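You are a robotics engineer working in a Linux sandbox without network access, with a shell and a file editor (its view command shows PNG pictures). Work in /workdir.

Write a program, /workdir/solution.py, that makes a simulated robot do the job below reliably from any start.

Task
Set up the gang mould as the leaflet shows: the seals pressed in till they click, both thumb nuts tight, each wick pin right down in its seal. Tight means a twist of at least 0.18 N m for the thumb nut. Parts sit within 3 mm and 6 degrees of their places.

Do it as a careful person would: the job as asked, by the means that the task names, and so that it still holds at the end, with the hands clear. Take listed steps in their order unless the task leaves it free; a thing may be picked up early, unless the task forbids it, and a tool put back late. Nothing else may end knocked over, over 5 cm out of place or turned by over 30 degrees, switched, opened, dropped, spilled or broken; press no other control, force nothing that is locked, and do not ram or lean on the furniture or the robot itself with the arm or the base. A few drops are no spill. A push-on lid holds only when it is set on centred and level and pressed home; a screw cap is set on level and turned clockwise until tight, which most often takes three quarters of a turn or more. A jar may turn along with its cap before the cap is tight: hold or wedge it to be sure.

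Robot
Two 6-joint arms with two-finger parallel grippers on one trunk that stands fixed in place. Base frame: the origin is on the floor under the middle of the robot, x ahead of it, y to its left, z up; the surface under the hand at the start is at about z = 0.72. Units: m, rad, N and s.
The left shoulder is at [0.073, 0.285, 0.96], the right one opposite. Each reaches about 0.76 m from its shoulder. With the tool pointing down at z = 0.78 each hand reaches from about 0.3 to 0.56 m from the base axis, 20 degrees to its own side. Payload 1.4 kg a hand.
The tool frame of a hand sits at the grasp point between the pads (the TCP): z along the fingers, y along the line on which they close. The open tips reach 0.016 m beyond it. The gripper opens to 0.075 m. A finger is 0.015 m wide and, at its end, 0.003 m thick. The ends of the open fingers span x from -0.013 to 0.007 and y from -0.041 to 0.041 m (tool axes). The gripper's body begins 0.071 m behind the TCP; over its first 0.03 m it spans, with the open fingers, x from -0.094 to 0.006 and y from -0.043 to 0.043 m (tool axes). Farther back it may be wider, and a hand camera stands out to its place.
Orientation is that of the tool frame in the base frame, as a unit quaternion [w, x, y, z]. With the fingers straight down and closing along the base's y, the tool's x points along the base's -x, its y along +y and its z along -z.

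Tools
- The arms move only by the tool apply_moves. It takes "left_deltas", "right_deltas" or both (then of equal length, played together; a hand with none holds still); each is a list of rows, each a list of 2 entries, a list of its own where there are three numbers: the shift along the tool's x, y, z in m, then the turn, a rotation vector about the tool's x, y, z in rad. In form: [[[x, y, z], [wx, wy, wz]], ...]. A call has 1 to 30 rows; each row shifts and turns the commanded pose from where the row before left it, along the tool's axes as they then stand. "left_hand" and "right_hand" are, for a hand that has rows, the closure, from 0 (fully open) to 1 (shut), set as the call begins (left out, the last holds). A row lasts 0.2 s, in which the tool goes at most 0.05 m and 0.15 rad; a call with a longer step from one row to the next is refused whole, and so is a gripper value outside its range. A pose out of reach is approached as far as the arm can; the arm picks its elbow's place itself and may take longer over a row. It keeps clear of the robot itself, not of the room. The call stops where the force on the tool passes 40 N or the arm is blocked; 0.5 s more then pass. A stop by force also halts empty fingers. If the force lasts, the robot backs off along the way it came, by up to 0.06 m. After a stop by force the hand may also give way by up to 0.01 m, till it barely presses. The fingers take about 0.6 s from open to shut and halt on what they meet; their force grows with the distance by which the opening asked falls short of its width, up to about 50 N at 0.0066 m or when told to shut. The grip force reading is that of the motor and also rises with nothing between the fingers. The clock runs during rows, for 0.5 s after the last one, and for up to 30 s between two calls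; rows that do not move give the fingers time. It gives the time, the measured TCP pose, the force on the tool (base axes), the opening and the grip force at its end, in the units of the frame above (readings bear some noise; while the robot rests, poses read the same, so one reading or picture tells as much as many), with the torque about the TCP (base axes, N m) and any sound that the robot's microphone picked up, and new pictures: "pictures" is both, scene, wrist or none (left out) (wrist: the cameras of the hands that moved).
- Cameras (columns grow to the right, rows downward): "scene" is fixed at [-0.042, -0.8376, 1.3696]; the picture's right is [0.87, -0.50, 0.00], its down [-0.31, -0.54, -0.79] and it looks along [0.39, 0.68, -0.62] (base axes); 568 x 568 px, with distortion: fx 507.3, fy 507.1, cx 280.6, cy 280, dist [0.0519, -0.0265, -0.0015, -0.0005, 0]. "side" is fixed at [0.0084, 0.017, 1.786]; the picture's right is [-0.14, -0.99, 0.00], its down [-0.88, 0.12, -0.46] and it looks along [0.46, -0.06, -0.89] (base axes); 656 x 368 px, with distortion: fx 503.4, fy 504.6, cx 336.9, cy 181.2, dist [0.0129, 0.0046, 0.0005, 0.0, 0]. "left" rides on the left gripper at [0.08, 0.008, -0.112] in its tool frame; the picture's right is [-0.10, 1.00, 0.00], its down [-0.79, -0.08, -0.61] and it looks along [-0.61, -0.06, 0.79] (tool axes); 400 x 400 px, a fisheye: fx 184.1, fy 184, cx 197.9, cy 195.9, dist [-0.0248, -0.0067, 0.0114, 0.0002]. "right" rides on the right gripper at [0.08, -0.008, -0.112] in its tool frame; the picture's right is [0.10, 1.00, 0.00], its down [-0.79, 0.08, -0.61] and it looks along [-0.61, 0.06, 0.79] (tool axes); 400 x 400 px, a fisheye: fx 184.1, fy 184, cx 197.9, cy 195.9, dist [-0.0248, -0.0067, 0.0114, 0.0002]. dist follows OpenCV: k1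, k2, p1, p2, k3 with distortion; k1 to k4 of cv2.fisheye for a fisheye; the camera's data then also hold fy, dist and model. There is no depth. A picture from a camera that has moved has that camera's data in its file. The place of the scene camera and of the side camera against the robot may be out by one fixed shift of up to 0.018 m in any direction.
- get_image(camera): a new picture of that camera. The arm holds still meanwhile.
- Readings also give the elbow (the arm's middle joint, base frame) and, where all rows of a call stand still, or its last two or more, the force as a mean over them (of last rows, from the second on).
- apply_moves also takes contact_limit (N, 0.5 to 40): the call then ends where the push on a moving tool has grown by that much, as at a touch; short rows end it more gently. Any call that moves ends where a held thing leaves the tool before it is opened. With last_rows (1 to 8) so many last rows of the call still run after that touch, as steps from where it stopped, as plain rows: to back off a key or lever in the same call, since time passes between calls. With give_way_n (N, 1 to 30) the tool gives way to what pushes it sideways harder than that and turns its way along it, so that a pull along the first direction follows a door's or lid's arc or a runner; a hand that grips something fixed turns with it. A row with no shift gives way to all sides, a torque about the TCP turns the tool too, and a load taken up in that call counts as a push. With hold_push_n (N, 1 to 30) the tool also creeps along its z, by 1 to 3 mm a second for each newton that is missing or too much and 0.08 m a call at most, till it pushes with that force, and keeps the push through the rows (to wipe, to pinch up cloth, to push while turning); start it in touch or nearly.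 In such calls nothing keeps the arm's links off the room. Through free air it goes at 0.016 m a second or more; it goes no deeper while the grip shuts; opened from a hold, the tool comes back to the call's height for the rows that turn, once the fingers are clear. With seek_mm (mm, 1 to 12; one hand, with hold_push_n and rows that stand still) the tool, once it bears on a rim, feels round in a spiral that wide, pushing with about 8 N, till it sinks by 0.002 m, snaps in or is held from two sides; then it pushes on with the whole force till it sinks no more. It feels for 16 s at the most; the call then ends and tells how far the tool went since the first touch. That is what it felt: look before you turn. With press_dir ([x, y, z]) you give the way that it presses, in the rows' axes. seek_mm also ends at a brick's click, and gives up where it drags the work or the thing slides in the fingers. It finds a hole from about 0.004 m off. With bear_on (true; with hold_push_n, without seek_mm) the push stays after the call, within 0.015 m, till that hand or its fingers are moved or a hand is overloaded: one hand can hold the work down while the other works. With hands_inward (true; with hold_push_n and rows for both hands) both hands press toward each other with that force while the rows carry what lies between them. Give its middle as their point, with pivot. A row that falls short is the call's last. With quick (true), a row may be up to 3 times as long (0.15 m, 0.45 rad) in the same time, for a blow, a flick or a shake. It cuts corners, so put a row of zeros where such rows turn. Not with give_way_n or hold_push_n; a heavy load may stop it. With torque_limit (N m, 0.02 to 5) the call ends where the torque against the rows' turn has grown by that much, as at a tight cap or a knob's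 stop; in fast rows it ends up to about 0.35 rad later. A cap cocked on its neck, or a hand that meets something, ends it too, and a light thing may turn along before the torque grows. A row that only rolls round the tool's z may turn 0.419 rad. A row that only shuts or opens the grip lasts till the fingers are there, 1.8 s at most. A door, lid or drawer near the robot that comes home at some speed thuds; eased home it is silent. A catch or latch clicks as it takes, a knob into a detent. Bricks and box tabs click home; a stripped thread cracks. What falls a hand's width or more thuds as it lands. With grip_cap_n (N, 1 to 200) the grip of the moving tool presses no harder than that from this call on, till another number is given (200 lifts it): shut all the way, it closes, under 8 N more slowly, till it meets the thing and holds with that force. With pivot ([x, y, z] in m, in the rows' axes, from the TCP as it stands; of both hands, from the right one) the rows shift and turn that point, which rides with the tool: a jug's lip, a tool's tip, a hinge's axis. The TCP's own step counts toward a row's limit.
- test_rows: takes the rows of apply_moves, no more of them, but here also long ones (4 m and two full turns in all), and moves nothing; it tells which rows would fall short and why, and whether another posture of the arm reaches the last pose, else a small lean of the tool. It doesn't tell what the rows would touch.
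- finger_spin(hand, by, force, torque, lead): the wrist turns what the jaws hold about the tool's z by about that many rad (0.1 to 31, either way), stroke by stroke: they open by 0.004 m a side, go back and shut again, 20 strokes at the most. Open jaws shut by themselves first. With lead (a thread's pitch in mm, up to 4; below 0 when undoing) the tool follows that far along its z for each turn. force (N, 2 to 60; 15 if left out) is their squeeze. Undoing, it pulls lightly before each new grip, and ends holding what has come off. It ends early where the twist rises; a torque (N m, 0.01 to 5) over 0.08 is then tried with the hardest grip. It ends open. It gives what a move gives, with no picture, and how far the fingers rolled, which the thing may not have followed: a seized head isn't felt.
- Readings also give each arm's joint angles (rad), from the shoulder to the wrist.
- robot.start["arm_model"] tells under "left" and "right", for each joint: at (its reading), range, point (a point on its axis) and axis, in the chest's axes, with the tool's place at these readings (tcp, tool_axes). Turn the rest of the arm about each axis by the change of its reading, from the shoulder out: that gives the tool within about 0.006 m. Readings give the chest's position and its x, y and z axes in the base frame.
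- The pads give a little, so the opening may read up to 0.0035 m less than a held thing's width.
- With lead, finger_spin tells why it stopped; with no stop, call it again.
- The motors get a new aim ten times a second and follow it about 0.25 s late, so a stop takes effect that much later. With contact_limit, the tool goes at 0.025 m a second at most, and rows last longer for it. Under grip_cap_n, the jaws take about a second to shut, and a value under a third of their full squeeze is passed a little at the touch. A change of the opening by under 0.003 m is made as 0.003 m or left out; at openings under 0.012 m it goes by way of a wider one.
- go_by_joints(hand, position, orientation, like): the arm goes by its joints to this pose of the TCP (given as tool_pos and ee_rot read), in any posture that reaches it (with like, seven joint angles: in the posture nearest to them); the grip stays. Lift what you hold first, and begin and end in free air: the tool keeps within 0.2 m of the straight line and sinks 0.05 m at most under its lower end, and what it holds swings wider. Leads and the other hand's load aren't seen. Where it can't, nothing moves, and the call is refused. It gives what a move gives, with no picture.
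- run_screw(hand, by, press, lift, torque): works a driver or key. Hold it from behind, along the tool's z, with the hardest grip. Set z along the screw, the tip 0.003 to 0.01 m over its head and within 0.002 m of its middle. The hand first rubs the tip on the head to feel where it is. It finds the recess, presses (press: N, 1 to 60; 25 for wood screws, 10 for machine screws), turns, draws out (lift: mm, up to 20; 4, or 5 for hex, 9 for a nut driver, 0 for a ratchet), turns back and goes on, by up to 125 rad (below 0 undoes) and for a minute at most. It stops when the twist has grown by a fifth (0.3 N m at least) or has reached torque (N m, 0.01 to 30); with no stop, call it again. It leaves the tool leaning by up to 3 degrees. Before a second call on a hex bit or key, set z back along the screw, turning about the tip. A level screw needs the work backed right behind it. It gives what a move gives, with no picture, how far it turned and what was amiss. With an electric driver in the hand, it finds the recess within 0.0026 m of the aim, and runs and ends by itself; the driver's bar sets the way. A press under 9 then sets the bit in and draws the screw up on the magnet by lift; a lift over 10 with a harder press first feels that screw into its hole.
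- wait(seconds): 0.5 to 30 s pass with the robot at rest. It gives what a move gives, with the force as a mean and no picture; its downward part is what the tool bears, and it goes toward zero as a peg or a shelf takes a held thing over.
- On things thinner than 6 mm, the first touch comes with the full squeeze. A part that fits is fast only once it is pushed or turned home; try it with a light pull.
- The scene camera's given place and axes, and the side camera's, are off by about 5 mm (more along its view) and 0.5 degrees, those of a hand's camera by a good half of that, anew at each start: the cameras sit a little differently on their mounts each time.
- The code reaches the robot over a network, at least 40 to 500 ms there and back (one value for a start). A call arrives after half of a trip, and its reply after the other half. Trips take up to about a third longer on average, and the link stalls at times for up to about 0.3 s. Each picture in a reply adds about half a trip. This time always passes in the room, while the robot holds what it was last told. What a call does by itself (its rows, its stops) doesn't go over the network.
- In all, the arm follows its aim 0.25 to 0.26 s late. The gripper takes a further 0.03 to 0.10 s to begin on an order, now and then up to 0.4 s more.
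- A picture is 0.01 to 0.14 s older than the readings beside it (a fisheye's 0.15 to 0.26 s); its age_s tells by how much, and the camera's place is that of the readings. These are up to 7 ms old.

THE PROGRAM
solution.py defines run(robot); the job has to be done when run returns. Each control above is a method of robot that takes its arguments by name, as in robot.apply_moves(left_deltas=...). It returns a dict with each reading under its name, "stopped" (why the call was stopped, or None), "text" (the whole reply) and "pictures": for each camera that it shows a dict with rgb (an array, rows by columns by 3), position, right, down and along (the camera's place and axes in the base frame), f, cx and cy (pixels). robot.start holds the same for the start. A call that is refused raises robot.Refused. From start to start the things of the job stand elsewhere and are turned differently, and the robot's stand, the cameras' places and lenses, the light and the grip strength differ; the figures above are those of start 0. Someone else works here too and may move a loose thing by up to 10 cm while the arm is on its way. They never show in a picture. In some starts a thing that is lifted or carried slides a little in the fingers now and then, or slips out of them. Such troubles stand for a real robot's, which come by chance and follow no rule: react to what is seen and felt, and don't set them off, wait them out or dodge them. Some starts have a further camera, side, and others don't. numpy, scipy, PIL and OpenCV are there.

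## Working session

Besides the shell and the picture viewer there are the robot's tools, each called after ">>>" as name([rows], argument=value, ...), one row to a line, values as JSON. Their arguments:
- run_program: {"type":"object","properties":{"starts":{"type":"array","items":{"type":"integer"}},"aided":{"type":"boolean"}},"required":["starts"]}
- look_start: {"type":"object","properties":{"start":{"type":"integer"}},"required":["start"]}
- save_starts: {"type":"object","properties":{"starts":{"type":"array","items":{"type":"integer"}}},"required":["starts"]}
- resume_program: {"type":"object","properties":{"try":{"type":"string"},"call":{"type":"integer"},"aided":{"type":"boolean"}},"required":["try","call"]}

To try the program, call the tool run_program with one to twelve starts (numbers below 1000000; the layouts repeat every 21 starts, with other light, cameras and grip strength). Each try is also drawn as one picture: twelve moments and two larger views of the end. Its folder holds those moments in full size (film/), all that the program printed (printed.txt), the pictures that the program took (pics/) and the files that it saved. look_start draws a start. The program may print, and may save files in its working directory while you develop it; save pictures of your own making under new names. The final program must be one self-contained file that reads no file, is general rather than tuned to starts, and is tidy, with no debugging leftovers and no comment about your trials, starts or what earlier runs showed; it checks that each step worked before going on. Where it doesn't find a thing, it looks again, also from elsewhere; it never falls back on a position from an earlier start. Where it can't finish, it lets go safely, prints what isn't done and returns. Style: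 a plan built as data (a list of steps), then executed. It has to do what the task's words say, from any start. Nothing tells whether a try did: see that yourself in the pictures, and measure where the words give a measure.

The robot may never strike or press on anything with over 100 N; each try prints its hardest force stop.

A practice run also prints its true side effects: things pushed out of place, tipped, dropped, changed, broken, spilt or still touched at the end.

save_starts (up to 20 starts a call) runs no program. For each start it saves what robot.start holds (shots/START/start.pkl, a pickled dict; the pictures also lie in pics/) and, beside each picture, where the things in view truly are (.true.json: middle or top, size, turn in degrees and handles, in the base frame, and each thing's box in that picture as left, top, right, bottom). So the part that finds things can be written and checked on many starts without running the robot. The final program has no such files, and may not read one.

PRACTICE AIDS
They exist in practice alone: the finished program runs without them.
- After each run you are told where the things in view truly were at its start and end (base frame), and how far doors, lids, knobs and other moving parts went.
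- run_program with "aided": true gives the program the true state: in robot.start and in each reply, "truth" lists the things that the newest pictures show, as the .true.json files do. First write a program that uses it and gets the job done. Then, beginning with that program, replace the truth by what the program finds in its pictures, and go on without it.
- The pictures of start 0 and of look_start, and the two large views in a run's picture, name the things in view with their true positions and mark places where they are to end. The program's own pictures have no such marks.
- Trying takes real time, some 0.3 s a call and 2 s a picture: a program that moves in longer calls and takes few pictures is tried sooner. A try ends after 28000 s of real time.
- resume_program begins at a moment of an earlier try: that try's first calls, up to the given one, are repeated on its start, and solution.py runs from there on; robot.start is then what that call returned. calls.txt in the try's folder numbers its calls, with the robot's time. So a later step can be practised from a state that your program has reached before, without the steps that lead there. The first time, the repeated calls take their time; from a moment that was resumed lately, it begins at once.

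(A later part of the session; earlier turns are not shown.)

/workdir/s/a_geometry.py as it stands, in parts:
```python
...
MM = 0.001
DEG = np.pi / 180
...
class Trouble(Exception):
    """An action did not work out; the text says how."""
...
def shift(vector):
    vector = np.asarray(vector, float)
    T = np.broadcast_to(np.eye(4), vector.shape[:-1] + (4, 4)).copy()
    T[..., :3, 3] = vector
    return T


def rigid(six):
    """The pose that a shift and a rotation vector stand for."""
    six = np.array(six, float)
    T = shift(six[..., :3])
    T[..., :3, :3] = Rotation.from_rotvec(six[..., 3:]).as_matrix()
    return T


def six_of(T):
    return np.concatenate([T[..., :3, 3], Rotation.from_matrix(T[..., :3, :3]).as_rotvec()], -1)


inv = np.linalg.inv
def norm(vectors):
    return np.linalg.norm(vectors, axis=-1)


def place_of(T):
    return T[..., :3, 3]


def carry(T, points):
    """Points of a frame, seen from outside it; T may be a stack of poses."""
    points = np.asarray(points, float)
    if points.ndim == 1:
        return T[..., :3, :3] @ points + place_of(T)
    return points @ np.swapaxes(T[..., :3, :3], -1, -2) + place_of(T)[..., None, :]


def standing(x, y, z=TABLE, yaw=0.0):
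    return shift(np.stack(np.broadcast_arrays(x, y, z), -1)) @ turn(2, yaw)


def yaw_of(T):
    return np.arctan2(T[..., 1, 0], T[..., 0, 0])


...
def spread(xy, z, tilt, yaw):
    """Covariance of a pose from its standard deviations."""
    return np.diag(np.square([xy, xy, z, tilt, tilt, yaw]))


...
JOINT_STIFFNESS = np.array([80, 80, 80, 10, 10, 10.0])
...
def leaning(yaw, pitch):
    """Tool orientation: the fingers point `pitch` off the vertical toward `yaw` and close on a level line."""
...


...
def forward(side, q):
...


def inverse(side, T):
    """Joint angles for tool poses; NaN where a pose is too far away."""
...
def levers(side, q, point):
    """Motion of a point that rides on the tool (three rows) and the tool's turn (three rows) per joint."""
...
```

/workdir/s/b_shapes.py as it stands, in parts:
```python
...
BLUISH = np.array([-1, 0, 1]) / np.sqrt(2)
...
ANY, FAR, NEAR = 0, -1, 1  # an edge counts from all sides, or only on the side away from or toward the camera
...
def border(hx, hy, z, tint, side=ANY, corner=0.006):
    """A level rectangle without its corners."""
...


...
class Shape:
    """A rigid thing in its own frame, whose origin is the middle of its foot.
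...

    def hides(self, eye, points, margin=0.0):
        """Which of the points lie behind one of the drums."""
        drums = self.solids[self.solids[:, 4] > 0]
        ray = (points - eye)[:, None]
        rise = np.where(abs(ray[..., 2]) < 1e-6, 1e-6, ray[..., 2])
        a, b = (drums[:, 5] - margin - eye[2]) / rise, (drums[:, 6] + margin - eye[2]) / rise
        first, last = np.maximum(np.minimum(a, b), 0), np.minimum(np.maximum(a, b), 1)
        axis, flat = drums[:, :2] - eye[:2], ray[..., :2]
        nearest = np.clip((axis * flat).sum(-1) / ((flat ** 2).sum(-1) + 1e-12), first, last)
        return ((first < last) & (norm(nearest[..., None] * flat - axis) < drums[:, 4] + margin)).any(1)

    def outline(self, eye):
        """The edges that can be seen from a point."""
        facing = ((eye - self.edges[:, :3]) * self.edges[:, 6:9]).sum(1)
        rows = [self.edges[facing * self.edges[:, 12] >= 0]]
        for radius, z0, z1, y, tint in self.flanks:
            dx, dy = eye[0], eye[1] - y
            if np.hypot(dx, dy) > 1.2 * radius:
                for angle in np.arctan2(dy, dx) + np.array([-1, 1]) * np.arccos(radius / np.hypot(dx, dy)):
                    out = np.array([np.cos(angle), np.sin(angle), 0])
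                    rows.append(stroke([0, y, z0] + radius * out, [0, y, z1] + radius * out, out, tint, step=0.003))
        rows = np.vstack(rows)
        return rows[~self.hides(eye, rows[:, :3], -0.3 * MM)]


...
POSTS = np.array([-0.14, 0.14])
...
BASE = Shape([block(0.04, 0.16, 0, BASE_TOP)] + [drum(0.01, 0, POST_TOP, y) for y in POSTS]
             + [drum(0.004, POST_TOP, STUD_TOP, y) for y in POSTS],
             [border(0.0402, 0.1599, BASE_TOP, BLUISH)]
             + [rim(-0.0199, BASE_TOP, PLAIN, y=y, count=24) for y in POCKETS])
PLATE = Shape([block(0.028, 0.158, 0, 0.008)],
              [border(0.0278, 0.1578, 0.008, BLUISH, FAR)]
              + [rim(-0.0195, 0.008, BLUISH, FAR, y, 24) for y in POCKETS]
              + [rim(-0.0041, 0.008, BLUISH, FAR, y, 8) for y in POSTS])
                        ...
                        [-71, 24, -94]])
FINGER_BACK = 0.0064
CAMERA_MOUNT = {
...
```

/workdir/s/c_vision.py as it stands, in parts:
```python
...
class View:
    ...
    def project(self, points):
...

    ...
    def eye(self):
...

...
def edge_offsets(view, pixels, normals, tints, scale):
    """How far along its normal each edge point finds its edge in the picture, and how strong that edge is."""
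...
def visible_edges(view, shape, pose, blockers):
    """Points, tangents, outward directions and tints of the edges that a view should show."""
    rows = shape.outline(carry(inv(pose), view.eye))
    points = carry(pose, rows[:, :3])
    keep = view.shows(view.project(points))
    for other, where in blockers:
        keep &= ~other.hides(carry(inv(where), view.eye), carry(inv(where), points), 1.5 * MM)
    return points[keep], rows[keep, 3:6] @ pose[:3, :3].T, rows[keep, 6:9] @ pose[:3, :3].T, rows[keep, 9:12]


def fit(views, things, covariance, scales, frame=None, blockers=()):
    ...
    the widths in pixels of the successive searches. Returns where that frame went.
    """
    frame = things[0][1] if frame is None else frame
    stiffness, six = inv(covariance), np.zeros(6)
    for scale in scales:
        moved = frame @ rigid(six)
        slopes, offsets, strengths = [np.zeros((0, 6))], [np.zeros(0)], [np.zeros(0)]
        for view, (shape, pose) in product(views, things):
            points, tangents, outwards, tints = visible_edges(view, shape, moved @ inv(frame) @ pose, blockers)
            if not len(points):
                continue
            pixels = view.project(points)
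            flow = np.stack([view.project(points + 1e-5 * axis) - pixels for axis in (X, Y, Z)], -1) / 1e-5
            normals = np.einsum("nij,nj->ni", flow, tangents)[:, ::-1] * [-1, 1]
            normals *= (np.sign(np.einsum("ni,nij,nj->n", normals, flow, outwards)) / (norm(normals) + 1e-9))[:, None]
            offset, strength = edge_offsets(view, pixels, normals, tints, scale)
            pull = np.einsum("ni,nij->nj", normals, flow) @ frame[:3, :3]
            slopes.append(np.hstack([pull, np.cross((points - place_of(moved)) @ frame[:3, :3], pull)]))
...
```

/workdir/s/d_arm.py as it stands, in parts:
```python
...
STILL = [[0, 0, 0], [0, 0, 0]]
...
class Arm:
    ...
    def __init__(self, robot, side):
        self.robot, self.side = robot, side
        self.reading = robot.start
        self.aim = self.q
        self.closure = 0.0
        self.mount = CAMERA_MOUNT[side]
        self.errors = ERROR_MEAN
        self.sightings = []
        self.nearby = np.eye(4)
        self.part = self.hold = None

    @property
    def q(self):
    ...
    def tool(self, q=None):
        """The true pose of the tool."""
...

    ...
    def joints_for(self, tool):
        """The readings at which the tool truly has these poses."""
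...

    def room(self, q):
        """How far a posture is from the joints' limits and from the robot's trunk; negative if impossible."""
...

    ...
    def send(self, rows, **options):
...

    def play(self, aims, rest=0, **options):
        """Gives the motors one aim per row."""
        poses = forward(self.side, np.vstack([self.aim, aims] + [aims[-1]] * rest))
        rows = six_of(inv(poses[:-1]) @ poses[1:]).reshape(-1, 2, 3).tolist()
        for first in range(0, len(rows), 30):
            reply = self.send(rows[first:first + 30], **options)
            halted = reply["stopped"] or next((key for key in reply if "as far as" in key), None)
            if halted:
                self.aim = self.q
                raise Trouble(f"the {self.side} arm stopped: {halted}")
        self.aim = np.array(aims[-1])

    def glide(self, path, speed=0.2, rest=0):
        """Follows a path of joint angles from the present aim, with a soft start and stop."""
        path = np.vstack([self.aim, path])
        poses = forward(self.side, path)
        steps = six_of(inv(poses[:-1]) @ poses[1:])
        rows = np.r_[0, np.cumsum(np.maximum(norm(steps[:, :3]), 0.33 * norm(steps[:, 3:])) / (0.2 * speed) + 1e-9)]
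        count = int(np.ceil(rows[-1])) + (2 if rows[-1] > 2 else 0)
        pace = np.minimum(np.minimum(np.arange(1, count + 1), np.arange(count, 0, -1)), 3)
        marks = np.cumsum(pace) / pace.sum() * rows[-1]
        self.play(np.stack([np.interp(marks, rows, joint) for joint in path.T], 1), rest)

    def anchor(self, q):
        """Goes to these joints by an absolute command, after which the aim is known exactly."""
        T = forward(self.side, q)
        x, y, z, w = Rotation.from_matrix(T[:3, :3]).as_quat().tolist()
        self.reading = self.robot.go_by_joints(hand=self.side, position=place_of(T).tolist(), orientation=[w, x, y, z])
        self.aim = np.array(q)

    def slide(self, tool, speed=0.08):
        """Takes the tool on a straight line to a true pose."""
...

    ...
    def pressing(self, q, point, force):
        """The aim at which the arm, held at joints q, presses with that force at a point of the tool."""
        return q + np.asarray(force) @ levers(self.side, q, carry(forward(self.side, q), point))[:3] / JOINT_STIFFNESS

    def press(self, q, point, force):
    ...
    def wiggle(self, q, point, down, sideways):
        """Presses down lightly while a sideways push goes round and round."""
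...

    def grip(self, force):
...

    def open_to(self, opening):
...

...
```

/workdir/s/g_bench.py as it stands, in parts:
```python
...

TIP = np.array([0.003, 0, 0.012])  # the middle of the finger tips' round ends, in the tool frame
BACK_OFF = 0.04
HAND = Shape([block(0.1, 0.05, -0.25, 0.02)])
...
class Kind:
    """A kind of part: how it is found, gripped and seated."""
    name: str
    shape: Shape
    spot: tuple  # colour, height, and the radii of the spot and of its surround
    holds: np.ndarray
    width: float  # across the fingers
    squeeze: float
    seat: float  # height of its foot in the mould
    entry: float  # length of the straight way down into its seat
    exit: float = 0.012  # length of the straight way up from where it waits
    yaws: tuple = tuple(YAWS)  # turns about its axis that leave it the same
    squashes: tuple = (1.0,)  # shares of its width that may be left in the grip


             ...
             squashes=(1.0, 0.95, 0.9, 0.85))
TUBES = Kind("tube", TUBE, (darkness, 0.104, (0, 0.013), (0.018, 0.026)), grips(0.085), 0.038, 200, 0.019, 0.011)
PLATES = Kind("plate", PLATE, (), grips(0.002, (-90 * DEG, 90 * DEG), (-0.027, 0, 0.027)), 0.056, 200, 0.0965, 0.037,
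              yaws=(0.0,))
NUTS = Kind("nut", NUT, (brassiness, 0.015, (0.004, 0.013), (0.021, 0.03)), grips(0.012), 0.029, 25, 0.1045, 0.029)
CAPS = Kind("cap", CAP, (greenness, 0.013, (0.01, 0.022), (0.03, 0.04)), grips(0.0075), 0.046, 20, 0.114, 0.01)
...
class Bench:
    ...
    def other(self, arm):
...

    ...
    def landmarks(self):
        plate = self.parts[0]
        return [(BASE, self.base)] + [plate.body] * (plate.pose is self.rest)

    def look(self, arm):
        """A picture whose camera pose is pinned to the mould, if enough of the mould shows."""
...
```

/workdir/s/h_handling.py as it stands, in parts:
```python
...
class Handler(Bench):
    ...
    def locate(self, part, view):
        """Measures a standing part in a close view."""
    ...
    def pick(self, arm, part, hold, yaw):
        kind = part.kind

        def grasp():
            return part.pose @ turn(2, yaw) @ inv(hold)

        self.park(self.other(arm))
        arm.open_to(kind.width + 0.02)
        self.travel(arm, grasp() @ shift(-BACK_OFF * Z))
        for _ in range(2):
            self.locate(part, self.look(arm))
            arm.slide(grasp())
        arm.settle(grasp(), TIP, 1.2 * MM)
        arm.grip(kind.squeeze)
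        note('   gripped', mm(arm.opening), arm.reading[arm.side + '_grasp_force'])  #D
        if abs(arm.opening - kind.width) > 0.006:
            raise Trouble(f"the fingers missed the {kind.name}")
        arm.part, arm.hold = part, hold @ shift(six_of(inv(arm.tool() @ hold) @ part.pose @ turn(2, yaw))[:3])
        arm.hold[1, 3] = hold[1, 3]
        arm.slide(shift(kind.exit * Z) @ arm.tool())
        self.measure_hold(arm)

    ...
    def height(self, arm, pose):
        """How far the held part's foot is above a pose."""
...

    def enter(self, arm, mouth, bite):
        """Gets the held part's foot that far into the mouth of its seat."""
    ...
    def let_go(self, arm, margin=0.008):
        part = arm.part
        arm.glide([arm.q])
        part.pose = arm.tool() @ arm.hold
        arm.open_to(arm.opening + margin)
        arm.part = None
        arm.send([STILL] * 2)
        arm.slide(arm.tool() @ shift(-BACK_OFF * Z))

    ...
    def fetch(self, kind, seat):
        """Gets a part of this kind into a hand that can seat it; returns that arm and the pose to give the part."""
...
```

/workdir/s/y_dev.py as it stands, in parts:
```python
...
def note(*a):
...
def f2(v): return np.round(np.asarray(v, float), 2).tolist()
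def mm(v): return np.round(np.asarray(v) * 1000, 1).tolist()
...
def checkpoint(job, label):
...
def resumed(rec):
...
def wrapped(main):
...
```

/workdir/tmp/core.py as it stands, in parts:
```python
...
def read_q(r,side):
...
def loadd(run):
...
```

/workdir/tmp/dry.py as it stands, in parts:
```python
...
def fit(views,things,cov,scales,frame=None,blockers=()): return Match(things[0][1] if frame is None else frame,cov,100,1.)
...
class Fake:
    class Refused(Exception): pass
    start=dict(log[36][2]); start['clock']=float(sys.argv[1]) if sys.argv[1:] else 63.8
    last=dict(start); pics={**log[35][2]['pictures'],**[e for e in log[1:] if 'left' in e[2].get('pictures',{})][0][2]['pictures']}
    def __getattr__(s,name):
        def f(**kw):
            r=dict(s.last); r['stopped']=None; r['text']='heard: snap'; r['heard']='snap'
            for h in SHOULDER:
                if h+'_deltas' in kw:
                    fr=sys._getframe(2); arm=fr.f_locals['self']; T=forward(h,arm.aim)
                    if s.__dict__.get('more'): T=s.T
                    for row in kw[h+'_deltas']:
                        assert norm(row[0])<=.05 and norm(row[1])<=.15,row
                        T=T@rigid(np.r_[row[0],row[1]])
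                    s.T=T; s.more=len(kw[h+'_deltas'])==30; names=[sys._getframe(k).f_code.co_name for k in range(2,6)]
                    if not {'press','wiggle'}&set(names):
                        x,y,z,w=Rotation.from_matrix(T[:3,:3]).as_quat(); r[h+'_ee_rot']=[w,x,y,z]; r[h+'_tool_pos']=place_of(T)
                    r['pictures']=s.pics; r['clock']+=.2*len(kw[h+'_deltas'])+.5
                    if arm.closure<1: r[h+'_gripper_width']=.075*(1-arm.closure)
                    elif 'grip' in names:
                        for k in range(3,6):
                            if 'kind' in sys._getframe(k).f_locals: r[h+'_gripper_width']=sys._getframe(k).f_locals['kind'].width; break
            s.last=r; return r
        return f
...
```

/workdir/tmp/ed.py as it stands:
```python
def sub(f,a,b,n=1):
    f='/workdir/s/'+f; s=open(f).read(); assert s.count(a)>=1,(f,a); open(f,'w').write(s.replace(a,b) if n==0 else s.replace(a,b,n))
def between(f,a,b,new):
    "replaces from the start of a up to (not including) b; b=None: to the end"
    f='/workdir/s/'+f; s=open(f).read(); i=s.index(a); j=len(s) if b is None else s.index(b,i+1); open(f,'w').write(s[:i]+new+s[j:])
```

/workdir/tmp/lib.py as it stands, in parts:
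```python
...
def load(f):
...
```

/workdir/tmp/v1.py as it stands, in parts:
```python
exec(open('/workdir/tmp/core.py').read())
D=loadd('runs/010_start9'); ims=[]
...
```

```bash
cd /workdir && cut -c1-150 runs/012_start9/notes.txt | grep -v 'settle\|^   look' | head -230
```

```text
resumed /workdir/runs/007_start9/ck/0036_63.80_surveyed.pkl 63.8
move seal right [0.21, 5.0, 70.0, 51.97] [261.2, 79.9, 720.0] True
   locate seal 64 0.84 [0.0, 0.7, 0.8]
   locate seal 63 0.79 [0.4, -0.2, 0.4]
   gripped 27.7 11.4
   hold 42 [0.79, 0.98, 0.93, 0.55] [-0.2, 0.1, 0.4, -0.8, -9.4, 0.1] 27.7
   hold 42 [0.6, 0.79, 0.64, 0.57] [0.1, 0.0, 0.1, -0.3, -6.4, 0.1] 27.7
   steer [-1.1, 1.5, 10.8] [-19.7, -4.0]
   hold 42 [0.81, 0.76, 0.72, 0.64] [0.5, 0.6, -0.8, -2.3, 8.2, 0.2] 27.7
   steer [-1.3, -2.3, -1.6] [9.9, 5.8]
   hold 42 [0.67, 0.48, 0.45, 0.4] [0.0, -0.6, -0.2, 1.2, -0.1, -0.2] 29.5
   steer [-0.1, -0.4, 0.8] [5.6, 3.0]
   at [1.1, 1.3, 0.2] [-1.4, -0.5] [3.0, 1.0, 1.9] 29.5
   at [0.5, -0.4, -2.8] [-0.3, 2.1] [2.2, 2.3, 3.1] 29.5
   at [0.5, -0.4, 1.2] [-0.3, 2.1] [2.2, 2.3, 3.1] 29.5
   press 18 0.0 58.7 90.8 [-0.14, -0.0, 1.0]
   at [-1.4, 1.4, -3.0] [-0.2, -2.4] [0.5, 0.1, 15.9] 29.5
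   press 22 0.0 71.7 111.0 [-0.14, -0.0, 1.0]
   ! 24 heard: snap
   at [-1.8, 1.0, -5.4] [5.0, -4.3] [-1.0, -0.2, 19.7] 29.5
[([0.475, -0.116, 0.741], 0)]
  seen [0.1, -0.0, 0.5, -1.0, 4.6, 0.0] 0.69
== ck 64 t 115.0 seal
move seal left [0.66, 20.0, 60.0, -38.03] [293.0, 333.7, 720.0] True
   locate seal 62 0.85 [0.3, -0.3, -0.3]
   locate seal 62 0.85 [-0.1, 0.9, 0.5]
   gripped 28.7 10.7
   hold 46 [0.8, 0.96, 0.74, 0.59] [-0.1, 0.1, 0.2, -0.4, -6.1, 0.2] 28.7
   hold 46 [0.76, 0.93, 0.79, 0.57] [-0.2, -0.1, 0.4, -0.0, -1.7, -0.0] 28.7
   steer [1.2, -0.4, 13.5] [-17.2, -4.3]
   hold 46 [0.96, 0.74, 0.42, 0.4] [0.4, 0.0, -0.6, -0.1, -0.2, 0.0] 30.2
   steer [-2.0, 1.8, -3.9] [6.8, -3.9]
   hold 46 [0.74, 0.47, 0.41, 0.31] [0.3, 0.0, -0.3, 0.4, 1.5, -0.2] 30.2
   steer [-0.2, -0.9, 1.5] [-0.4, 2.8]
   at [1.3, -0.4, 0.9] [-0.4, 2.8] [2.1, -2.0, 0.5] 30.2
   at [0.4, 0.4, -3.0] [4.7, -2.0] [-7.0, 5.8, 3.7] 30.2
   at [0.4, 0.4, 1.0] [4.7, -2.0] [-7.0, 5.8, 3.7] 30.2
   press 18 0.4 81.4 156.9 [-0.29, 0.28, 1.0]
   at [0.1, 1.1, -2.6] [2.1, -3.7] [0.0, 0.7, 17.1] 30.2
   press 22 0.8 78.6 71.9 [-0.29, 0.28, 1.0]
   ! 57 heard: snap
   at [0.3, -0.5, -6.3] [2.7, -1.8] [-1.9, 2.1, 20.2] 30.4
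[([0.475, -0.116, 0.741], 0), ([0.475, -0.062, 0.741], 0)]
  seen [0.9, -0.1, 0.6, 1.0, 7.3, -0.0] 0.67
== ck 97 t 180.3 seal
move seal left [0.43, 15.0, -30.0, -38.03] [458.7, 208.3, 720.0] True
   locate seal 62 0.81 [0.2, -0.9, -0.9]
   locate seal 62 0.82 [0.2, -0.5, -0.1]
   gripped 28.1 10.9
   hold 47 [0.7, 0.87, 0.71, 0.53] [0.4, 0.2, 0.1, -0.3, -4.8, 0.2] 28.1
   hold 47 [0.96, 0.73, 0.5, 0.36] [0.4, 0.0, -0.4, 0.8, -1.5, -0.2] 29.6
   steer [-0.7, 0.2, 12.9] [-3.1, 7.6]
   hold 47 [0.57, 0.35, 0.39, 0.31] [0.4, -0.0, -0.5, 0.5, -1.8, -0.1] 29.5
   steer [0.4, -0.4, -0.1] [-3.6, 1.5]
   at [1.5, -0.8, 1.1] [-8.3, 7.0] [-2.2, 1.2, 0.8] 29.5
   at [0.5, -0.2, -2.7] [-1.5, 2.5] [-2.2, 1.3, 2.9] 29.5
   at [0.5, -0.2, 1.3] [-1.5, 2.5] [-2.2, 1.3, 2.9] 29.5
   press 18 0.0 83.9 196.9 [-0.23, 0.2, 1.0]
   at [-0.9, 0.9, -2.8] [1.0, -2.9] [-1.4, 1.0, 15.0] 29.6
   press 22 0.4 86.1 148.5 [-0.23, 0.2, 1.0]
   ! 81 heard: snap
   at [-0.6, -0.3, -6.9] [1.5, -1.0] [2.5, -2.3, 19.7] 29.6
[([0.475, -0.116, 0.741], 0), ([0.475, -0.062, 0.741], 0), ([0.475, -0.008, 0.741], 0)]
  seen [0.7, -0.1, 0.5, -4.4, 3.4, 0.0] 0.73
== ck 121 t 225.9 seal
move seal left [1.28, 0.0, -110.0, -128.03] [412.4, 312.1, 720.0] True
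   locate seal 68 0.79 [-0.5, 1.5, 0.1]
   locate seal 63 0.84 [-0.0, -0.0, 0.1]
   gripped 28.5 10.5
   hold 40 [0.62, 0.78, 0.66, 0.47] [-1.1, 0.1, -0.1, -0.6, 1.8, 0.0] 28.5
   hold 40 [0.78, 0.59, 0.55, 0.41] [-0.1, -0.0, 0.2, 0.8, 5.3, -0.0] 29.8
   steer [-0.5, -1.4, 11.3] [-5.6, -7.9]
   hold 40 [0.68, 0.59, 0.41, 0.3] [0.1, 0.1, -0.2, 0.3, 7.2, -0.0] 29.8
   steer [0.3, 1.3, 0.8] [-3.4, -4.4]
   hold 40 [0.65, 0.51, 0.42, 0.34] [0.0, -0.0, -0.1, 0.8, 9.1, -0.0] 29.8
   steer [-0.2, 0.7, 0.5] [-6.2, -8.6]
   at [-0.1, -0.4, -1.2] [-5.4, -5.8] [0.1, -0.3, 0.9] 29.8
   at [-0.5, -1.1, -2.8] [0.7, -4.6] [-8.2, 6.3, 2.8] 30.0
   at [-0.5, -1.1, 1.2] [0.7, -4.6] [-8.2, 6.3, 2.8] 30.0
   press 18 0.0 72.7 167.4 [-0.27, 0.04, 1.0]
   at [-1.5, -0.3, -3.3] [7.0, -3.5] [-2.7, 2.2, 17.4] 30.0
   press 22 0.2 82.0 167.6 [-0.27, 0.04, 1.0]
   at [-1.2, -0.2, -4.8] [7.0, -3.5] [-0.4, 1.3, 21.3] 30.0
   press 26 0.6 83.2 112.8 [-0.27, 0.04, 1.0]
   ! 108 heard: snap
   at [-0.4, 0.9, -6.4] [7.0, -3.5] [-8.9, 4.0, 23.7] 30.0
[([0.475, -0.116, 0.741], 0), ([0.475, -0.062, 0.741], 0), ([0.475, -0.008, 0.741], 0)]
  seen [0.2, 0.2, 0.0, -4.7, 4.5, 0.0] 0.78
== ck 148 t 274.7 seal
move tube right [1.03, 30.0, 60.0, 21.97] [326.0, 209.1, 720.0] True
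   locate tube 156 0.9 [0.2, -0.3, 1.5]
   locate tube 156 0.86 [-0.7, -0.5, 0.9]
   gripped 36.3 55.2
   hold 118 [0.96] [0.6, 0.0, -0.3, -7.5, -9.3, 4.3] 36.3
   hold 118 [0.93] [0.2, -0.0, -0.4, -1.2, 3.9, 0.7] 36.3
   steer [-5.1, -1.8, 1.9] [22.6, 6.3]
   hold 118 [0.97] [-0.0, 0.0, 0.1, 0.6, 0.1, -0.3] 36.3
   steer [0.4, -1.3, -1.8] [3.2, 1.0]
   hold 118 [0.97] [0.1, -0.0, -0.2, -0.5, -0.4, 0.3] 36.3
   steer [-0.1, 0.2, 0.5] [0.6, -3.5]
   at [-1.4, 0.1, -9.5] [4.3, 1.1] [-2.5, -0.5, -0.5] 36.3
   at [-1.2, -0.6, -10.5] [6.1, 1.4] [-2.4, -0.6, -0.1] 36.3
   at [-1.2, -0.6, 0.5] [6.1, 1.4] [-2.4, -0.6, -0.1] 36.3
   press 5 0.0 27.0 82.6 [-0.36, -0.12, 1.0]
   at [-1.9, -1.0, -0.2] [8.3, -0.1] [1.2, 0.2, 5.5] 36.3
   press 10 0.0 53.4 165.3 [-0.36, -0.12, 1.0]
   at [-2.9, -0.4, -0.9] [10.3, 2.7] [-4.2, -1.3, 10.6] 36.3
   press 15 0.2 68.1 200.9 [-0.36, -0.12, 1.0]
   at [-3.9, 0.3, -1.6] [13.9, 4.4] [-2.4, -2.6, 13.9] 36.3
[([0.474, -0.116, 0.792], 0)]
  seen [0.3, -0.1, -0.3, 4.9, 5.4, -0.0] 0.93
== ck 178 t 331.9 tube
move tube left [0.68, 25.0, 10.0, -48.03] [389.0, 388.3, 720.0] True
   locate tube 154 0.86 [-1.0, 0.2, 1.0]
   locate tube 154 0.9 [-0.5, 0.9, 0.6]
   gripped 36.3 55.0
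   hold 120 [0.92] [0.2, 0.0, -0.2, 1.2, -5.9, -0.6] 36.3
   hold 119 [0.97] [0.0, -0.0, 0.2, -3.7, 5.8, 1.7] 36.3
   steer [-1.1, 3.0, 8.0] [4.5, -12.5]
   hold 119 [0.92] [-0.0, 0.0, -0.0, -0.5, -0.8, 0.2] 36.3
   steer [0.7, -1.1, 2.4] [-5.6, 3.3]
   hold 121 [0.93] [-0.1, -0.0, 0.2, 0.2, 2.0, -0.1] 36.3
   steer [0.2, 0.0, -0.0] [4.6, -2.1]
   at [-0.3, 0.3, -7.8] [2.8, -1.4] [-3.1, 3.7, -1.3] 36.3
   at [-0.1, 0.9, -11.3] [3.4, -5.3] [-6.1, 4.8, -0.5] 36.3
   at [-0.1, 0.9, -0.3] [3.4, -5.3] [-6.1, 4.8, -0.5] 36.3
   press 5 0.0 29.7 82.6 [-0.24, 0.27, 1.0]
   at [0.3, 1.9, -0.5] [2.7, -7.2] [5.0, -4.6, 4.9] 36.3
   press 10 0.0 58.8 165.3 [-0.24, 0.27, 1.0]
   at [-0.0, 2.6, -1.7] [5.8, -11.0] [4.5, -4.4, 10.4] 36.3
   press 15 0.2 78.5 203.6 [-0.24, 0.27, 1.0]
   at [-0.7, 3.5, -3.1] [11.3, -19.4] [-5.3, 3.1, 11.9] 36.3
[([0.475, -0.062, 0.792], 0), ([0.474, -0.116, 0.792], 0)]
  seen [0.4, -0.1, 0.7, -0.1, -5.4, -0.0] 0.88
== ck 208 t 386.1 tube
move tube left [0.44, 20.0, 0.0, -58.03] [487.2, 297.5, 720.0] True
   locate tube 152 0.86 [-0.7, 1.7, 1.4]
   locate tube 154 0.95 [-0.3, -0.1, -0.2]
   gripped 36.3 54.8
   hold 117 [0.85] [-0.0, 0.1, -0.3, -4.6, -1.3, 1.7] 36.3
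   hold 117 [0.97] [0.3, 0.0, -0.4, -1.7, 2.9, 0.6] 36.3
   steer [-0.5, 5.3, 11.1] [0.9, -9.2]
   hold 117 [0.95] [-0.0, 0.0, 0.1, 0.2, 0.3, -0.1] 36.3
   steer [-2.2, -1.3, 0.5] [2.1, -0.6]
   hold 117 [0.95] [0.0, -0.0, -0.1, -0.4, -0.5, 0.2] 36.3
   steer [-1.5, 0.7, -2.2] [2.0, -2.5]
   at [-0.2, 0.9, -5.3] [1.2, -4.3] [-3.7, 2.5, -0.2] 36.3
   at [-1.4, -0.4, -10.5] [2.3, -10.0] [-7.1, 6.0, 1.6] 36.3
   at [-1.4, -0.4, 0.5] [2.3, -10.0] [-7.1, 6.0, 1.6] 36.3
   press 5 0.0 23.9 63.9 [-0.19, 0.19, 1.0]
   at [-1.4, 0.3, -0.3] [3.9, -15.6] [-1.9, 2.4, 5.0] 36.3
   press 10 0.0 47.5 127.7 [-0.19, 0.19, 1.0]
   at [-1.8, 1.1, -1.6] [9.7, -18.0] [-7.9, 4.8, 7.4] 36.3
   press 15 0.0 70.8 191.6 [-0.19, 0.19, 1.0]
   at [-1.2, 2.6, -2.2] [3.6, -17.2] [2.9, -2.7, 14.6] 36.3
[([0.475, -0.062, 0.792], 0), ([0.474, -0.116, 0.792], 0), ([0.475, -0.008, 0.792], 0)]
  seen [-0.2, 0.4, 0.8, 3.2, -6.4, -0.0] 0.88
== ck 245 t 453.7 tube
move tube left [1.72, 40.0, 0.0, -58.03] [677.0, 260.9, 720.0] True
   locate tube 156 0.85 [-1.4, 2.8, -2.8]
   locate tube 158 0.87 [-0.2, 0.3, -0.4]
   gripped 37.2 54.3
   hold 131 [0.95] [-0.8, -0.1, -0.2, 6.6, 8.5, -5.6] 37.2
   hold 131 [0.97] [0.1, 0.0, -0.0, 1.3, 6.7, -1.1] 37.2
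   steer [-3.5, 3.8, -1.1] [28.3, -17.0]
   hold 131 [0.95] [0.1, -0.0, -0.2, -1.3, -0.6, 1.1] 37.2
   steer [-1.5, 0.5, 0.3] [0.9, -3.4]
   hold 131 [0.97] [-0.0, 0.1, -0.0, 0.4, 0.7, -0.3] 37.2
   steer [-0.2, 1.2, -1.3] [0.8, -2.6]
   at [-0.1, 1.2, -5.6] [0.4, -3.7] [0.5, 0.1, 0.9] 37.2
   at [-0.8, 1.5, -11.3] [8.1, -6.2] [-1.6, 0.6, -0.9] 37.2
   at [-0.8, 1.5, -0.3] [8.1, -6.2] [-1.6, 0.6, -0.9] 37.2
   press 5 0.0 32.5 100.3 [-0.34, 0.38, 1.0]
   at [-1.3, 1.7, -1.2] [8.6, -9.4] [1.4, -0.4, 4.3] 37.2
   press 10 0.0 64.5 200.6 [-0.34, 0.38, 1.0]
   at [-1.7, 3.3, -2.3] [11.6, -15.0] [1.0, -0.8, 9.5] 37.2
   press 15 0.4 67.5 185.1 [-0.34, 0.38, 1.0]
   at [-2.0, 2.2, -2.8] [9.8, -17.0] [-4.0, 2.2, 14.3] 37.2
[([0.475, -0.062, 0.792], 0), ([0.474, -0.116, 0.792], 0), ([0.475, -0.008, 0.792], 0), ([0.474, 0.046, 0.792], 0)]
  seen [-0.3, -0.8, -0.5, -1.4, 6.2, -0.0] 0.9
== ck 282 t 521.4 tube
move plate right [0.44, 10.0, 0.0, 1.97] [340.0, -42.0, 732.0] True
   locate plate 184 0.99 [-0.1, 0.4, -0.4]
   locate plate 140 0.86 [-1.1, 0.6, 1.7]
   gripped 55.7 55.3
   hold 118 [0.97] [-0.1, -0.0, -0.3, -1.0, -15.9, 0.9] 55.7
   hold 118 [0.97] [0.0, -0.0, 0.1, -0.5, 2.9, 0.4] 55.7
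   steer [-2.0, -0.6, 2.1] [10.8, 19.3]
   hold 115 [0.97] [-0.0, 0.0, 0.0, -0.1, -9.0, -0.3] 55.7
   steer [-0.5, -1.6, -2.4] [5.7, 1.8]
   hold 115 [0.96] [-0.0, 0.0, -0.0, 0.8, -1.3, -0.1] 55.7
   steer [-0.8, -1.5, -3.5] [2.2, 8.9]
   at [-0.8, 0.0, -1.7] [0.7, -1.0] [6.3, 4.7, 5.1] 55.7
   at [-0.0, -0.1, -2.2] [-3.4, -2.5] [1.8, 2.2, 3.6] 55.7
   hold 112 [0.96] [-0.1, 0.0, 0.1, 0.2, -9.4, -0.5] 55.7
   steer [-1.3, -0.5, -5.6] [14.7, -1.8]
   hold 112 [0.96] [-0.0, -0.0, -0.0, 0.1, -0.6, 0.3] 55.7
   steer [-1.8, -3.3, -2.7] [10.3, 13.1]
   hold 112 [0.95] [0.1, 0.0, 0.1, -0.3, -3.7, -0.4] 55.7
   steer [-2.3, -2.3, -2.6] [6.4, 8.0]
   at [0.9, 0.5, -2.2] [-1.5, -0.5] [-0.3, 0.2, 2.1] 55.7
   at [1.5, 0.4, -2.2] [-4.3, -3.4] [2.2, 2.2, 5.0] 55.7
   hold 112 [0.95] [-0.0, 0.0, 0.0, 0.1, -6.8, -0.5] 55.7
   steer [-0.8, -0.5, -5.6] [9.6, -1.5]
   hold 111 [0.95] [-0.0, -0.0, -0.0, -1.2, -2.5, 0.2] 55.7
   steer [0.4, -2.2, -3.9] [6.4, 8.6]
   hold 112 [0.96] [0.0, 0.0, 0.0, 1.1, 3.4, -0.3] 55.7
   steer [-2.5, -0.7, -3.6] [5.0, 3.5]
   at [2.0, -1.9, -5.6] [4.1, 10.6] [3.2, 2.1, 1.9] 55.7
   at [1.2, -0.3, -24.8] [21.9, 18.1] [3.2, 2.0, -2.2] 55.7
   at [1.3, -0.7, 7.5] [16.4, 9.5] [3.3, 1.3, -1.5] 55.7
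   hold 88 [0.86] [-0.2, 0.0, -0.1, 0.9, 34.4, 0.0] 55.7
   at [-4.4, -0.3, -1.5] [28.8, 3.0] [2.0, 0.9, -1.0] 55.7
   hold 84 [0.96] [0.4, -0.0, -0.0, -0.7, -6.3, 0.1] 55.7
   at [1.0, 0.0, -1.2] [8.4, -4.1] [1.7, 0.7, 2.1] 55.7
   hold 80 [0.92] [-0.1, 0.0, 0.1, 0.3, -3.3, -0.2] 55.7
   at [-4.7, -1.2, -2.2] [17.0, -5.7] [2.4, 1.8, 1.9] 55.7
   press 5 0.0 19.3 47.3 [-0.19, -0.13, 1.0]
   at [-4.4, -1.6, -2.9] [20.0, -2.9] [-5.6, -2.8, 4.9] 55.7
   press 10 0.0 38.5 94.7 [-0.19, -0.13, 1.0]
   at [-4.4, -2.1, -3.5] [26.9, -1.4] [-0.8, -1.3, 9.4] 55.7
   press 15 0.0 57.5 142.0 [-0.19, -0.13, 1.0]
   at [-5.3, -1.0, -4.0] [24.0, -1.4] [4.3, 0.8, 16.9] 55.7
[([0.475, -0.034, 0.82], 0)]
  seen [0.1, -0.8, -0.8, 9.1, -0.6, 0.0] 0.99
== ck 362 t 673.7 plate
real 761 sim 673.7 calls 362
```

```bash
cd /workdir
cat > tmp/w1.py <<'E'
exec(open('/workdir/tmp/core.py').read())
L=pickle.load(open('runs/012_start9/log.pkl','rb')); cmd={h:forward(h,inverse(h,shift([.27,.36*s,.98])@leaning(0,0))) for h,s in (('left',1),('right',-1))}
rows=[]
for i,(n,kw,r) in enumerate(L[1:],1):
    for h in cmd:
        if h+'_deltas' in kw:
            for row in kw[h+'_deltas']: cmd[h]=cmd[h]@rigid(np.r_[row[0],row[1]])
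            if 'pictures' in kw:
                q=read_q(r,h); a=inverse(h,cmd[h]); J=levers(h,q,carry(forward(h,q),TIP))[2]/JOINT_STIFFNESS; w=np.array([1,1,1,.3,.3,.3])
                rows.append((round(r[h+'_gripper_width'],3) if kw[h+'_hand']==1 else 0,((a-q)*J*w).sum()/(J*J*w).sum(),r[h+'_mean force'][2]))
rows=np.array(rows)
for lo,hi in ((-1,.001),(.02,.032),(.035,.04),(.05,.06)):
    s=rows[(rows[:,0]>lo)&(rows[:,0]<hi)]; print(lo,len(s),np.median(s[:,1]),s[:,1].std(),np.median(s[:,2]))
print(rows[rows[:,0]>.05].T)
D=loadd('runs/012_start9'); B=Shape([],[border(.028,.158,0,BLUISH,NEAR)])
for n in list(D)[::9]+list(D)[-3:]:
    v=D[n]; p=v.parts[0][1]; m=fit([v],[(PLATE,p)],spread(.002,.002,.01,.01),(3,2,1.5,1)); 
    P,t,o,ti=visible_edges(v,B,m.pose,[]); 
    if len(P)<10: continue
    px=v.project(P); tt=v.project(P+1e-5*t)-px; nn=tt[:,::-1]*[-1,1]; nn/=norm(nn)[:,None]; g=(nn*(v.project(P-1e-5*Z)-px)).sum(1)/1e-2; nn*=np.sign(g)[:,None]; off,st=edge_offsets(v,px,nn,ti,2)
    print(n,len(P),round(m.support,2),np.percentile(off/abs(g),[25,50,75]).round(2),np.median(st).round(1))
E
python tmp/w1.py
```

```text
-1 27 -0.28897187807268354 0.776554254202813 0.2
0.02 15 0.09911501854335472 0.9309407842850576 -0.35
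0.035 16 1.318568145301945 0.6152938024297545 -1.3250000000000002
0.05 13 2.34878692595934 1.3548460609414803 -2.74
[[ 0.056   0.056   0.056   0.056   0.056   0.056   0.056   0.056   0.056   0.056   0.056   0.056   0.056 ]
 [ 4.294   1.9828  2.7718  2.7815  1.5457  2.996   2.3488  1.5774  3.0605  3.2585  1.5085  1.3811 -1.5841]
 [-3.94   -2.88   -2.9    -2.43   -2.48   -2.95   -3.08   -2.74   -2.8    -2.07   -2.19   -1.04    2.08  ]]
2 31 1.0 [-8.34 -8.03 -1.68] 13.7
77 47 1.0 [-9.93 -9.76 -9.49] 30.7
191 52 1.0 [-8.9  -8.69 -8.38] 32.8
246 59 0.97 [-10.23  -9.97  -9.65] 32.8
```

```bash
cd /workdir && python - <<'E'
exec(open('/workdir/tmp/ed.py').read())
between('b_shapes.py','    def hides(','    def outline','''    def hides(self, eye, points, margin=0.0):
        """Which of the points lie behind the bulk."""
        s, ray = self.solids, (points - eye)[:, None] + 1e-9
        reach = s[:, 2:4] + s[:, 4:5]
        low, high = np.c_[s[:, :2] - reach, s[:, 5]] - margin, np.c_[s[:, :2] + reach, s[:, 6]] + margin
        a, b = (low - eye) / ray, (high - eye) / ray
        first, last = np.maximum(np.minimum(a, b).max(-1), 0), np.minimum(np.maximum(a, b).min(-1), 1)
        axis, flat = s[:, :2] - eye[:2], ray[..., :2]
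        nearest = np.clip((axis * flat).sum(-1) / (flat ** 2).sum(-1), first, last)
        return ((first < last) & ((s[:, 4] == 0) | (norm(nearest[..., None] * flat - axis) < s[:, 4] + margin))).any(1)

''')
sub('c_vision.py','''            points, tangents, outwards, tints = visible_edges(view, shape, moved @ inv(frame) @ pose, blockers)
''','''            others = [blocker for blocker in blockers if blocker[1] is not pose]
            points, tangents, outwards, tints = visible_edges(view, shape, moved @ inv(frame) @ pose, others)
''')
sub('c_vision.py','''        keep &= ~other.hides(carry(inv(where), view.eye), carry(inv(where), points), 1.5 * MM)
''','''        back = inv(where)
        keep &= ~other.hides(carry(back, view.eye), carry(back, points), 1.5 * MM)
''')
sub('g_bench.py','''        plate = self.parts[0]
        return [(BASE, self.base)] + [plate.body] * (plate.pose is self.rest)
''','''        return [(BASE, self.base)] + [part.body for part in self.parts
                                      if part.pose is self.rest or part.seated and part.kind in (PLATES, TUBES, CAPS)]
''')
sub('g_bench.py','0.038, 200, 0.019, 0.011)','0.038, 200, 0.02, 0.0105,\n             weight=1.3)')
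sub('g_bench.py','200, 0.0965, 0.037,\n              yaws=(0.0,))','200, 0.096, 0.0375,\n              weight=2.7, yaws=(0.0,))')
sub('g_bench.py','25, 0.1045, 0.029)','25, 0.104, 0.0295,\n            weight=0.7)')
sub('g_bench.py','    yaws: tuple','    weight: float = 0.1\n    yaws: tuple')
sub('d_arm.py','        self.aim = self.q\n        self.closure','        self.aim = self.command = self.q\n        self.closure')
sub('d_arm.py','        self.part = self.hold = None\n','        self.part = self.hold = None\n        self.weight = 0.0\n')
between('d_arm.py','    def play(','    def glide','''    def play(self, aims, rest=0, **options):
        """Gives the motors one aim per row, raised by what the load would pull it down."""
        commands = self.pressing(np.vstack([aims] + [aims[-1]] * rest), TIP, self.weight * Z)
        poses = forward(self.side, np.vstack([self.command, commands]))
        rows = six_of(inv(poses[:-1]) @ poses[1:]).reshape(-1, 2, 3).tolist()
        for first in range(0, len(rows), 30):
            reply = self.send(rows[first:first + 30], **options)
            halted = reply["stopped"] or next((key for key in reply if "as far as" in key), None)
            if halted:
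                self.aim = self.command = self.q
                raise Trouble(f"the {self.side} arm stopped: {halted}")
        self.aim, self.command = np.array(aims[-1]), commands[-1]

''')
sub('d_arm.py','        self.aim = np.array(q)\n','        self.aim = self.command = np.array(q)\n')
sub('d_arm.py','''        return q + np.asarray(force) @ levers(self.side, q, carry(forward(self.side, q), point))[:3] / JOINT_STIFFNESS
''','''        lever = levers(self.side, q, carry(forward(self.side, q), point))[..., :3, :]
        return q + (np.asarray(force)[..., None] * lever).sum(-2) / JOINT_STIFFNESS
''')
sub('h_handling.py','        arm.hold[1, 3] = hold[1, 3]\n','        arm.hold[1, 3], arm.weight = hold[1, 3], kind.weight\n')
sub('h_handling.py','        part = arm.part\n        arm.glide([arm.q])','        part, arm.weight = arm.part, 0.0\n        arm.glide([arm.q])')
sub('g_bench.py','TIP = np.array([0.003, 0, 0.012])  # the middle of the finger tips\' round ends, in the tool frame\n','')
sub('b_shapes.py','FINGER_BACK =','TIP = np.array([0.003, 0, 0.012])  # the middle of the finger tips\' round ends, in the tool frame\nFINGER_BACK =')
E
cat > x/e4.py <<'E'
def main(robot):
    b = resumed(robot)
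    for a in b.arms: a.command = a.aim; a.weight = 0.
    for p in b.parts:
        if p.seated: p.pose = b.base @ shift([0, carry(inv(b.base), place_of(p.pose))[1], p.kind.seat])
    kind = NUTS; seat = b.base @ shift([0, POSTS[0], kind.seat])
    arm, goal = b.fetch(kind, seat); p = arm.part
    b.enter(arm, shift(kind.entry * Z) @ goal, .008); foot = place_of(arm.hold)
    for z in (.015, .007, 0):
        T = shift(z * Z) @ goal @ inv(arm.hold); arm.slide(T, .03); arm.wiggle(arm.joints_for(T), foot, 2., .8); h = b.height(arm, goal)
        if h > z + .004: break
    arm.glide([arm.q]); checkpoint(b, 'nut on')
    for k in range(6):
        h = b.height(arm, goal)
        yaws = yaw_of(arm.tool() @ arm.hold) - np.arange(1, 9) * 8 * DEG
        q = arm.joints_for(standing(*place_of(goal)[:2], goal[2, 3] + h, yaws) @ inv(arm.hold)); note(f2(arm.room(q)))
        arm.play(arm.pressing(q, foot, -2 * Z)); h = b.height(arm, goal); note('stroke', f2(yaw_of(arm.tool() @ arm.hold) / DEG), f2(yaws[-1] / DEG), arm.reading['right_moment'], mm(arm.aim - arm.q))
        arm.weight = 0; arm.glide([arm.q]); arm.open_to(.04); arm.send([STILL] * 2)
        q = arm.joints_for(standing(*place_of(goal)[:2], goal[2, 3] + h, yaws[::-1] + 8 * DEG) @ inv(arm.hold)); arm.play(q)
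        if k % 2 == 1:
            part = arm.part; arm.part = None; part.pose = shift(h * Z) @ goal; v = b.look(arm); b.locate(part, v); note('seen', mm(place_of(part.pose) - place_of(goal))); arm.part = part
        arm.grip(25)
run = wrapped(main)
E
./build.sh x/e4.py; ls /workdir/runs/012_start9/ck/* > ckpt/use.txt; python tmp/dry.py 673.7; grep -v '^   ' tmp/rp/notes.txt | cut -c1-200 | head -8
```

```text
1298 solution.py
resumed /workdir/runs/012_start9/ck/0362_673.70_plate.pkl 673.7
move nut right [0.12, 5.0, 0.0, 11.97] [378.8, -333.5, 720.0] True
== ck 383 t 705.8000000000004 nut on
[0.37, 0.37, 0.38, 0.39, 0.4, 0.41, 0.42, 0.43]
stroke -52.05 -52.03 [0.05, -0.04, -0.06] [-0.0, -0.2, 0.3, 0.9, -1.5, 0.0]
[0.37, 0.38, 0.39, 0.39, 0.4, 0.42, 0.43, 0.44]
stroke -52.05 -52.03 [0.05, -0.04, -0.06] [-0.0, 0.0, -0.0, 0.0, 0.0, 0.0]
seen [0.0, 0.0, -11.4]
```

>>> resume_program(try="012_start9", call=362, aided=true)

```text
start 9: the program ran to its end; ended at 788 s after 58 calls; force stops 0; side effects: gm nut2 is still touched; picture: runs/013_start9/film.png
truly, at the start (base frame, m): mould tube middle [0.404, 0.394, 0.772], turned 115.0 degrees; centring cap middle [0.636, -0.354, 0.729], turned 35.0 degrees; wick pin middle [0.559, -0.266, 0.797], turned -90.0 degrees; mould tube middle [0.335, 0.217, 0.772], turned -16.0 degrees; centring cap middle [0.486, -0.396, 0.729], turned -82.0 degrees; wick pin middle [0.559, -0.312, 0.797], turned -90.0 degrees; mould tube middle [0.5, 0.3, 0.772], turned -168.0 degrees; centring cap middle [0.263, -0.065, 0.729], turned -88.0 degrees; wick pin middle [0.56, -0.357, 0.797], turned -90.0 degrees; mould tube middle [0.689, 0.257, 0.772], turned 151.0 degrees; centring cap middle [0.402, -0.477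, 0.729], turned 43.0 degrees; wick pin middle [0.561, -0.404, 0.797], turned -90.0 degrees; clamp plate middle [0.34, -0.035, 0.736], turned -90.0 degrees; tip seal middle [0.266, 0.09, 0.729], turned -69.0 degrees; tip seal middle [0.306, 0.341, 0.729], turned 119.0 degrees; tip seal middle [0.468, 0.211, 0.729], turned -86.0 degrees
truly, at the end (base frame, m): mould tube middle [0.475, -0.062, 0.792], turned 56.0 degrees; centring cap middle [0.636, -0.354, 0.729], turned 35.0 degrees; wick pin middle [0.559, -0.266, 0.797], turned -90.0 degrees; mould tube middle [0.474, -0.116, 0.792], turned -54.0 degrees; centring cap middle [0.486, -0.396, 0.729], turned -82.0 degrees; wick pin middle [0.559, -0.312, 0.797], turned -90.0 degrees; mould tube middle [0.475, -0.008, 0.792], turned 134.0 degrees; centring cap middle [0.263, -0.065, 0.729], turned -88.0 degrees; wick pin middle [0.56, -0.357, 0.797], turned -90.0 degrees; mould tube middle [0.474, 0.046, 0.792], turned 93.0 degrees; centring cap middle [0.402, -0.477, 0.729], turned 43.0 degrees; wick pin middle [0.561, -0.404, 0.797], turned -90.0 degrees; clamp plate middle [0.475, -0.034, 0.82], turned -90.0 degrees; tip seal middle [0.475, -0.116, 0.741], turned -85.0 degrees; tip seal middle [0.475, -0.062, 0.741], turned 21.0 degrees; tip seal middle [0.475, -0.008, 0.741], turned -93.0 degrees
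```

```bash
cd /workdir && cut -c1-170 runs/013_start9/notes.txt | grep -v 'settle' | head -130
```

```text
resumed /workdir/runs/012_start9/ck/0362_673.70_plate.pkl 673.7
move nut right [0.12, 5.0, 0.0, 11.97] [378.8, -333.5, 720.0] True
   look 2 (454, 0.97, [1.5, -0.2, 0.8])
   locate nut 66 0.94 [-0.9, -0.6, 0.5]
   look 4 (307, 0.91, [1.0, 0.4, 1.0])
   locate nut 66 0.89 [0.1, -0.2, -0.0]
   gripped 28.3 20.4
   look 9 (322, 0.95, [0.6, -0.6, 0.4])
   hold 45 [0.91] [-0.0, -0.1, 0.0, 0.1, 0.4, -0.0] 28.3
   look 11 (411, 0.91, [-0.5, 0.1, 1.0])
   hold 45 [0.78] [0.2, 0.1, -0.0, 0.4, 10.8, -0.0] 28.3
   steer [-1.4, -0.5, 10.8] [5.7, 1.0]
   look 16 (410, 0.94, [-0.7, 0.4, 0.7])
   hold 45 [0.76] [-0.0, 0.0, -0.1, 0.2, -3.6, -0.0] 28.3
   steer [-0.4, -0.2, 0.2] [-3.2, 3.8]
   at [2.6, 0.1, -1.8] [-8.5, -2.8] [-4.7, -1.3, -0.5] 28.3
   at [-0.3, -0.0, -12.9] [12.7, 5.3] [-2.9, 0.0, -1.4] 28.3
   at [-0.0, 0.6, 10.3] [10.8, 5.2] [-2.7, 0.3, -1.3] 28.3
   at [0.1, -0.1, 6.9] [8.9, 2.9] [1.5, -0.9, 2.4] 28.3
   at [0.1, 0.3, 6.6] [3.0, 2.4] [-1.0, -1.1, 3.7] 28.3
== ck 387 t 725.5 nut on
   at [-0.1, -0.2, 7.1] [6.7, 4.8] [-8.0, -3.0, -3.6] 28.3
[0.36, 0.36, 0.37, 0.38, 0.39, 0.4, 0.41, 0.43]
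   at [1.5, 0.6, 6.5] [3.7, 2.1] [-4.1, -0.9, 1.1] 28.3
stroke -51.44 -52.03 [-0.04, -0.02, 0.08] [-1.1, -2.8, 26.1, -13.1, -3.6, -9.5]
   at [1.8, 0.8, 7.7] [-2.7, -0.3] [2.7, 0.5, 0.6] 28.5
[0.36, 0.36, 0.37, 0.38, 0.39, 0.4, 0.41, 0.43]
   at [2.6, -1.0, 7.1] [3.5, 11.0] [-4.9, -1.3, 1.3] 28.5
stroke -51.62 -52.13 [0.18, -0.19, 0.07] [-0.8, -7.5, 35.1, -19.6, 5.1, -8.7]
   look 35 (414, 0.97, [0.1, -0.6, 0.8])
   locate nut 60 0.55 [0.4, 0.2, -0.0]
seen [0.4, 0.2, 7.1]
   at [3.2, -0.8, 8.0] [5.8, -2.4] [0.3, 0.4, -0.2] 28.5
[0.36, 0.37, 0.37, 0.38, 0.39, 0.4, 0.42, 0.43]
   at [3.8, -2.6, 7.5] [0.0, 9.4] [-8.6, -1.9, 0.2] 28.5
stroke -52.11 -52.51 [0.03, -0.18, 0.11] [3.7, -5.9, 32.9, -14.8, 4.2, -11.3]
   at [1.8, -0.3, 9.6] [1.8, 0.9] [0.6, 0.6, 0.8] 28.7
[0.36, 0.36, 0.37, 0.38, 0.39, 0.4, 0.42, 0.43]
   at [3.2, -1.5, 9.2] [2.7, 10.0] [8.1, 1.3, 1.9] 28.5
stroke -52.63 -52.87 [-0.04, 0.01, 0.08] [1.1, -7.7, 36.3, -19.6, 4.3, -5.9]
   look 46 (392, 0.95, [-0.0, -0.8, 0.8])
   locate nut 64 0.56 [-1.2, -0.3, -0.4]
seen [-1.2, -0.3, 8.8]
   at [2.4, 0.2, 10.0] [2.9, 1.3] [1.8, 0.0, 0.7] 28.7
[0.36, 0.36, 0.37, 0.38, 0.39, 0.4, 0.42, 0.43]
   at [3.3, -2.2, 9.5] [5.6, 14.3] [2.5, 0.1, 3.0] 28.3
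stroke -52.46 -53.02 [-0.13, 0.05, 0.05] [1.2, -12.4, 44.1, -26.0, 7.6, -11.6]
   at [3.8, 0.0, 11.4] [-0.9, 0.7] [1.8, 0.6, 1.4] 28.7
[0.36, 0.36, 0.37, 0.38, 0.39, 0.4, 0.41, 0.43]
   at [4.0, -2.5, 11.2] [-0.7, 15.1] [4.3, 0.5, 3.6] 28.7
stroke -52.7 -53.36 [-0.06, 0.05, 0.05] [1.1, -7.9, 38.0, -18.3, 9.8, -13.4]
   look 57 (403, 0.95, [0.0, -1.0, 0.5])
   locate nut 66 0.56 [-2.1, -1.0, -0.9]
seen [-2.1, -1.0, 10.3]
real 164 sim 787.4 calls 420
```

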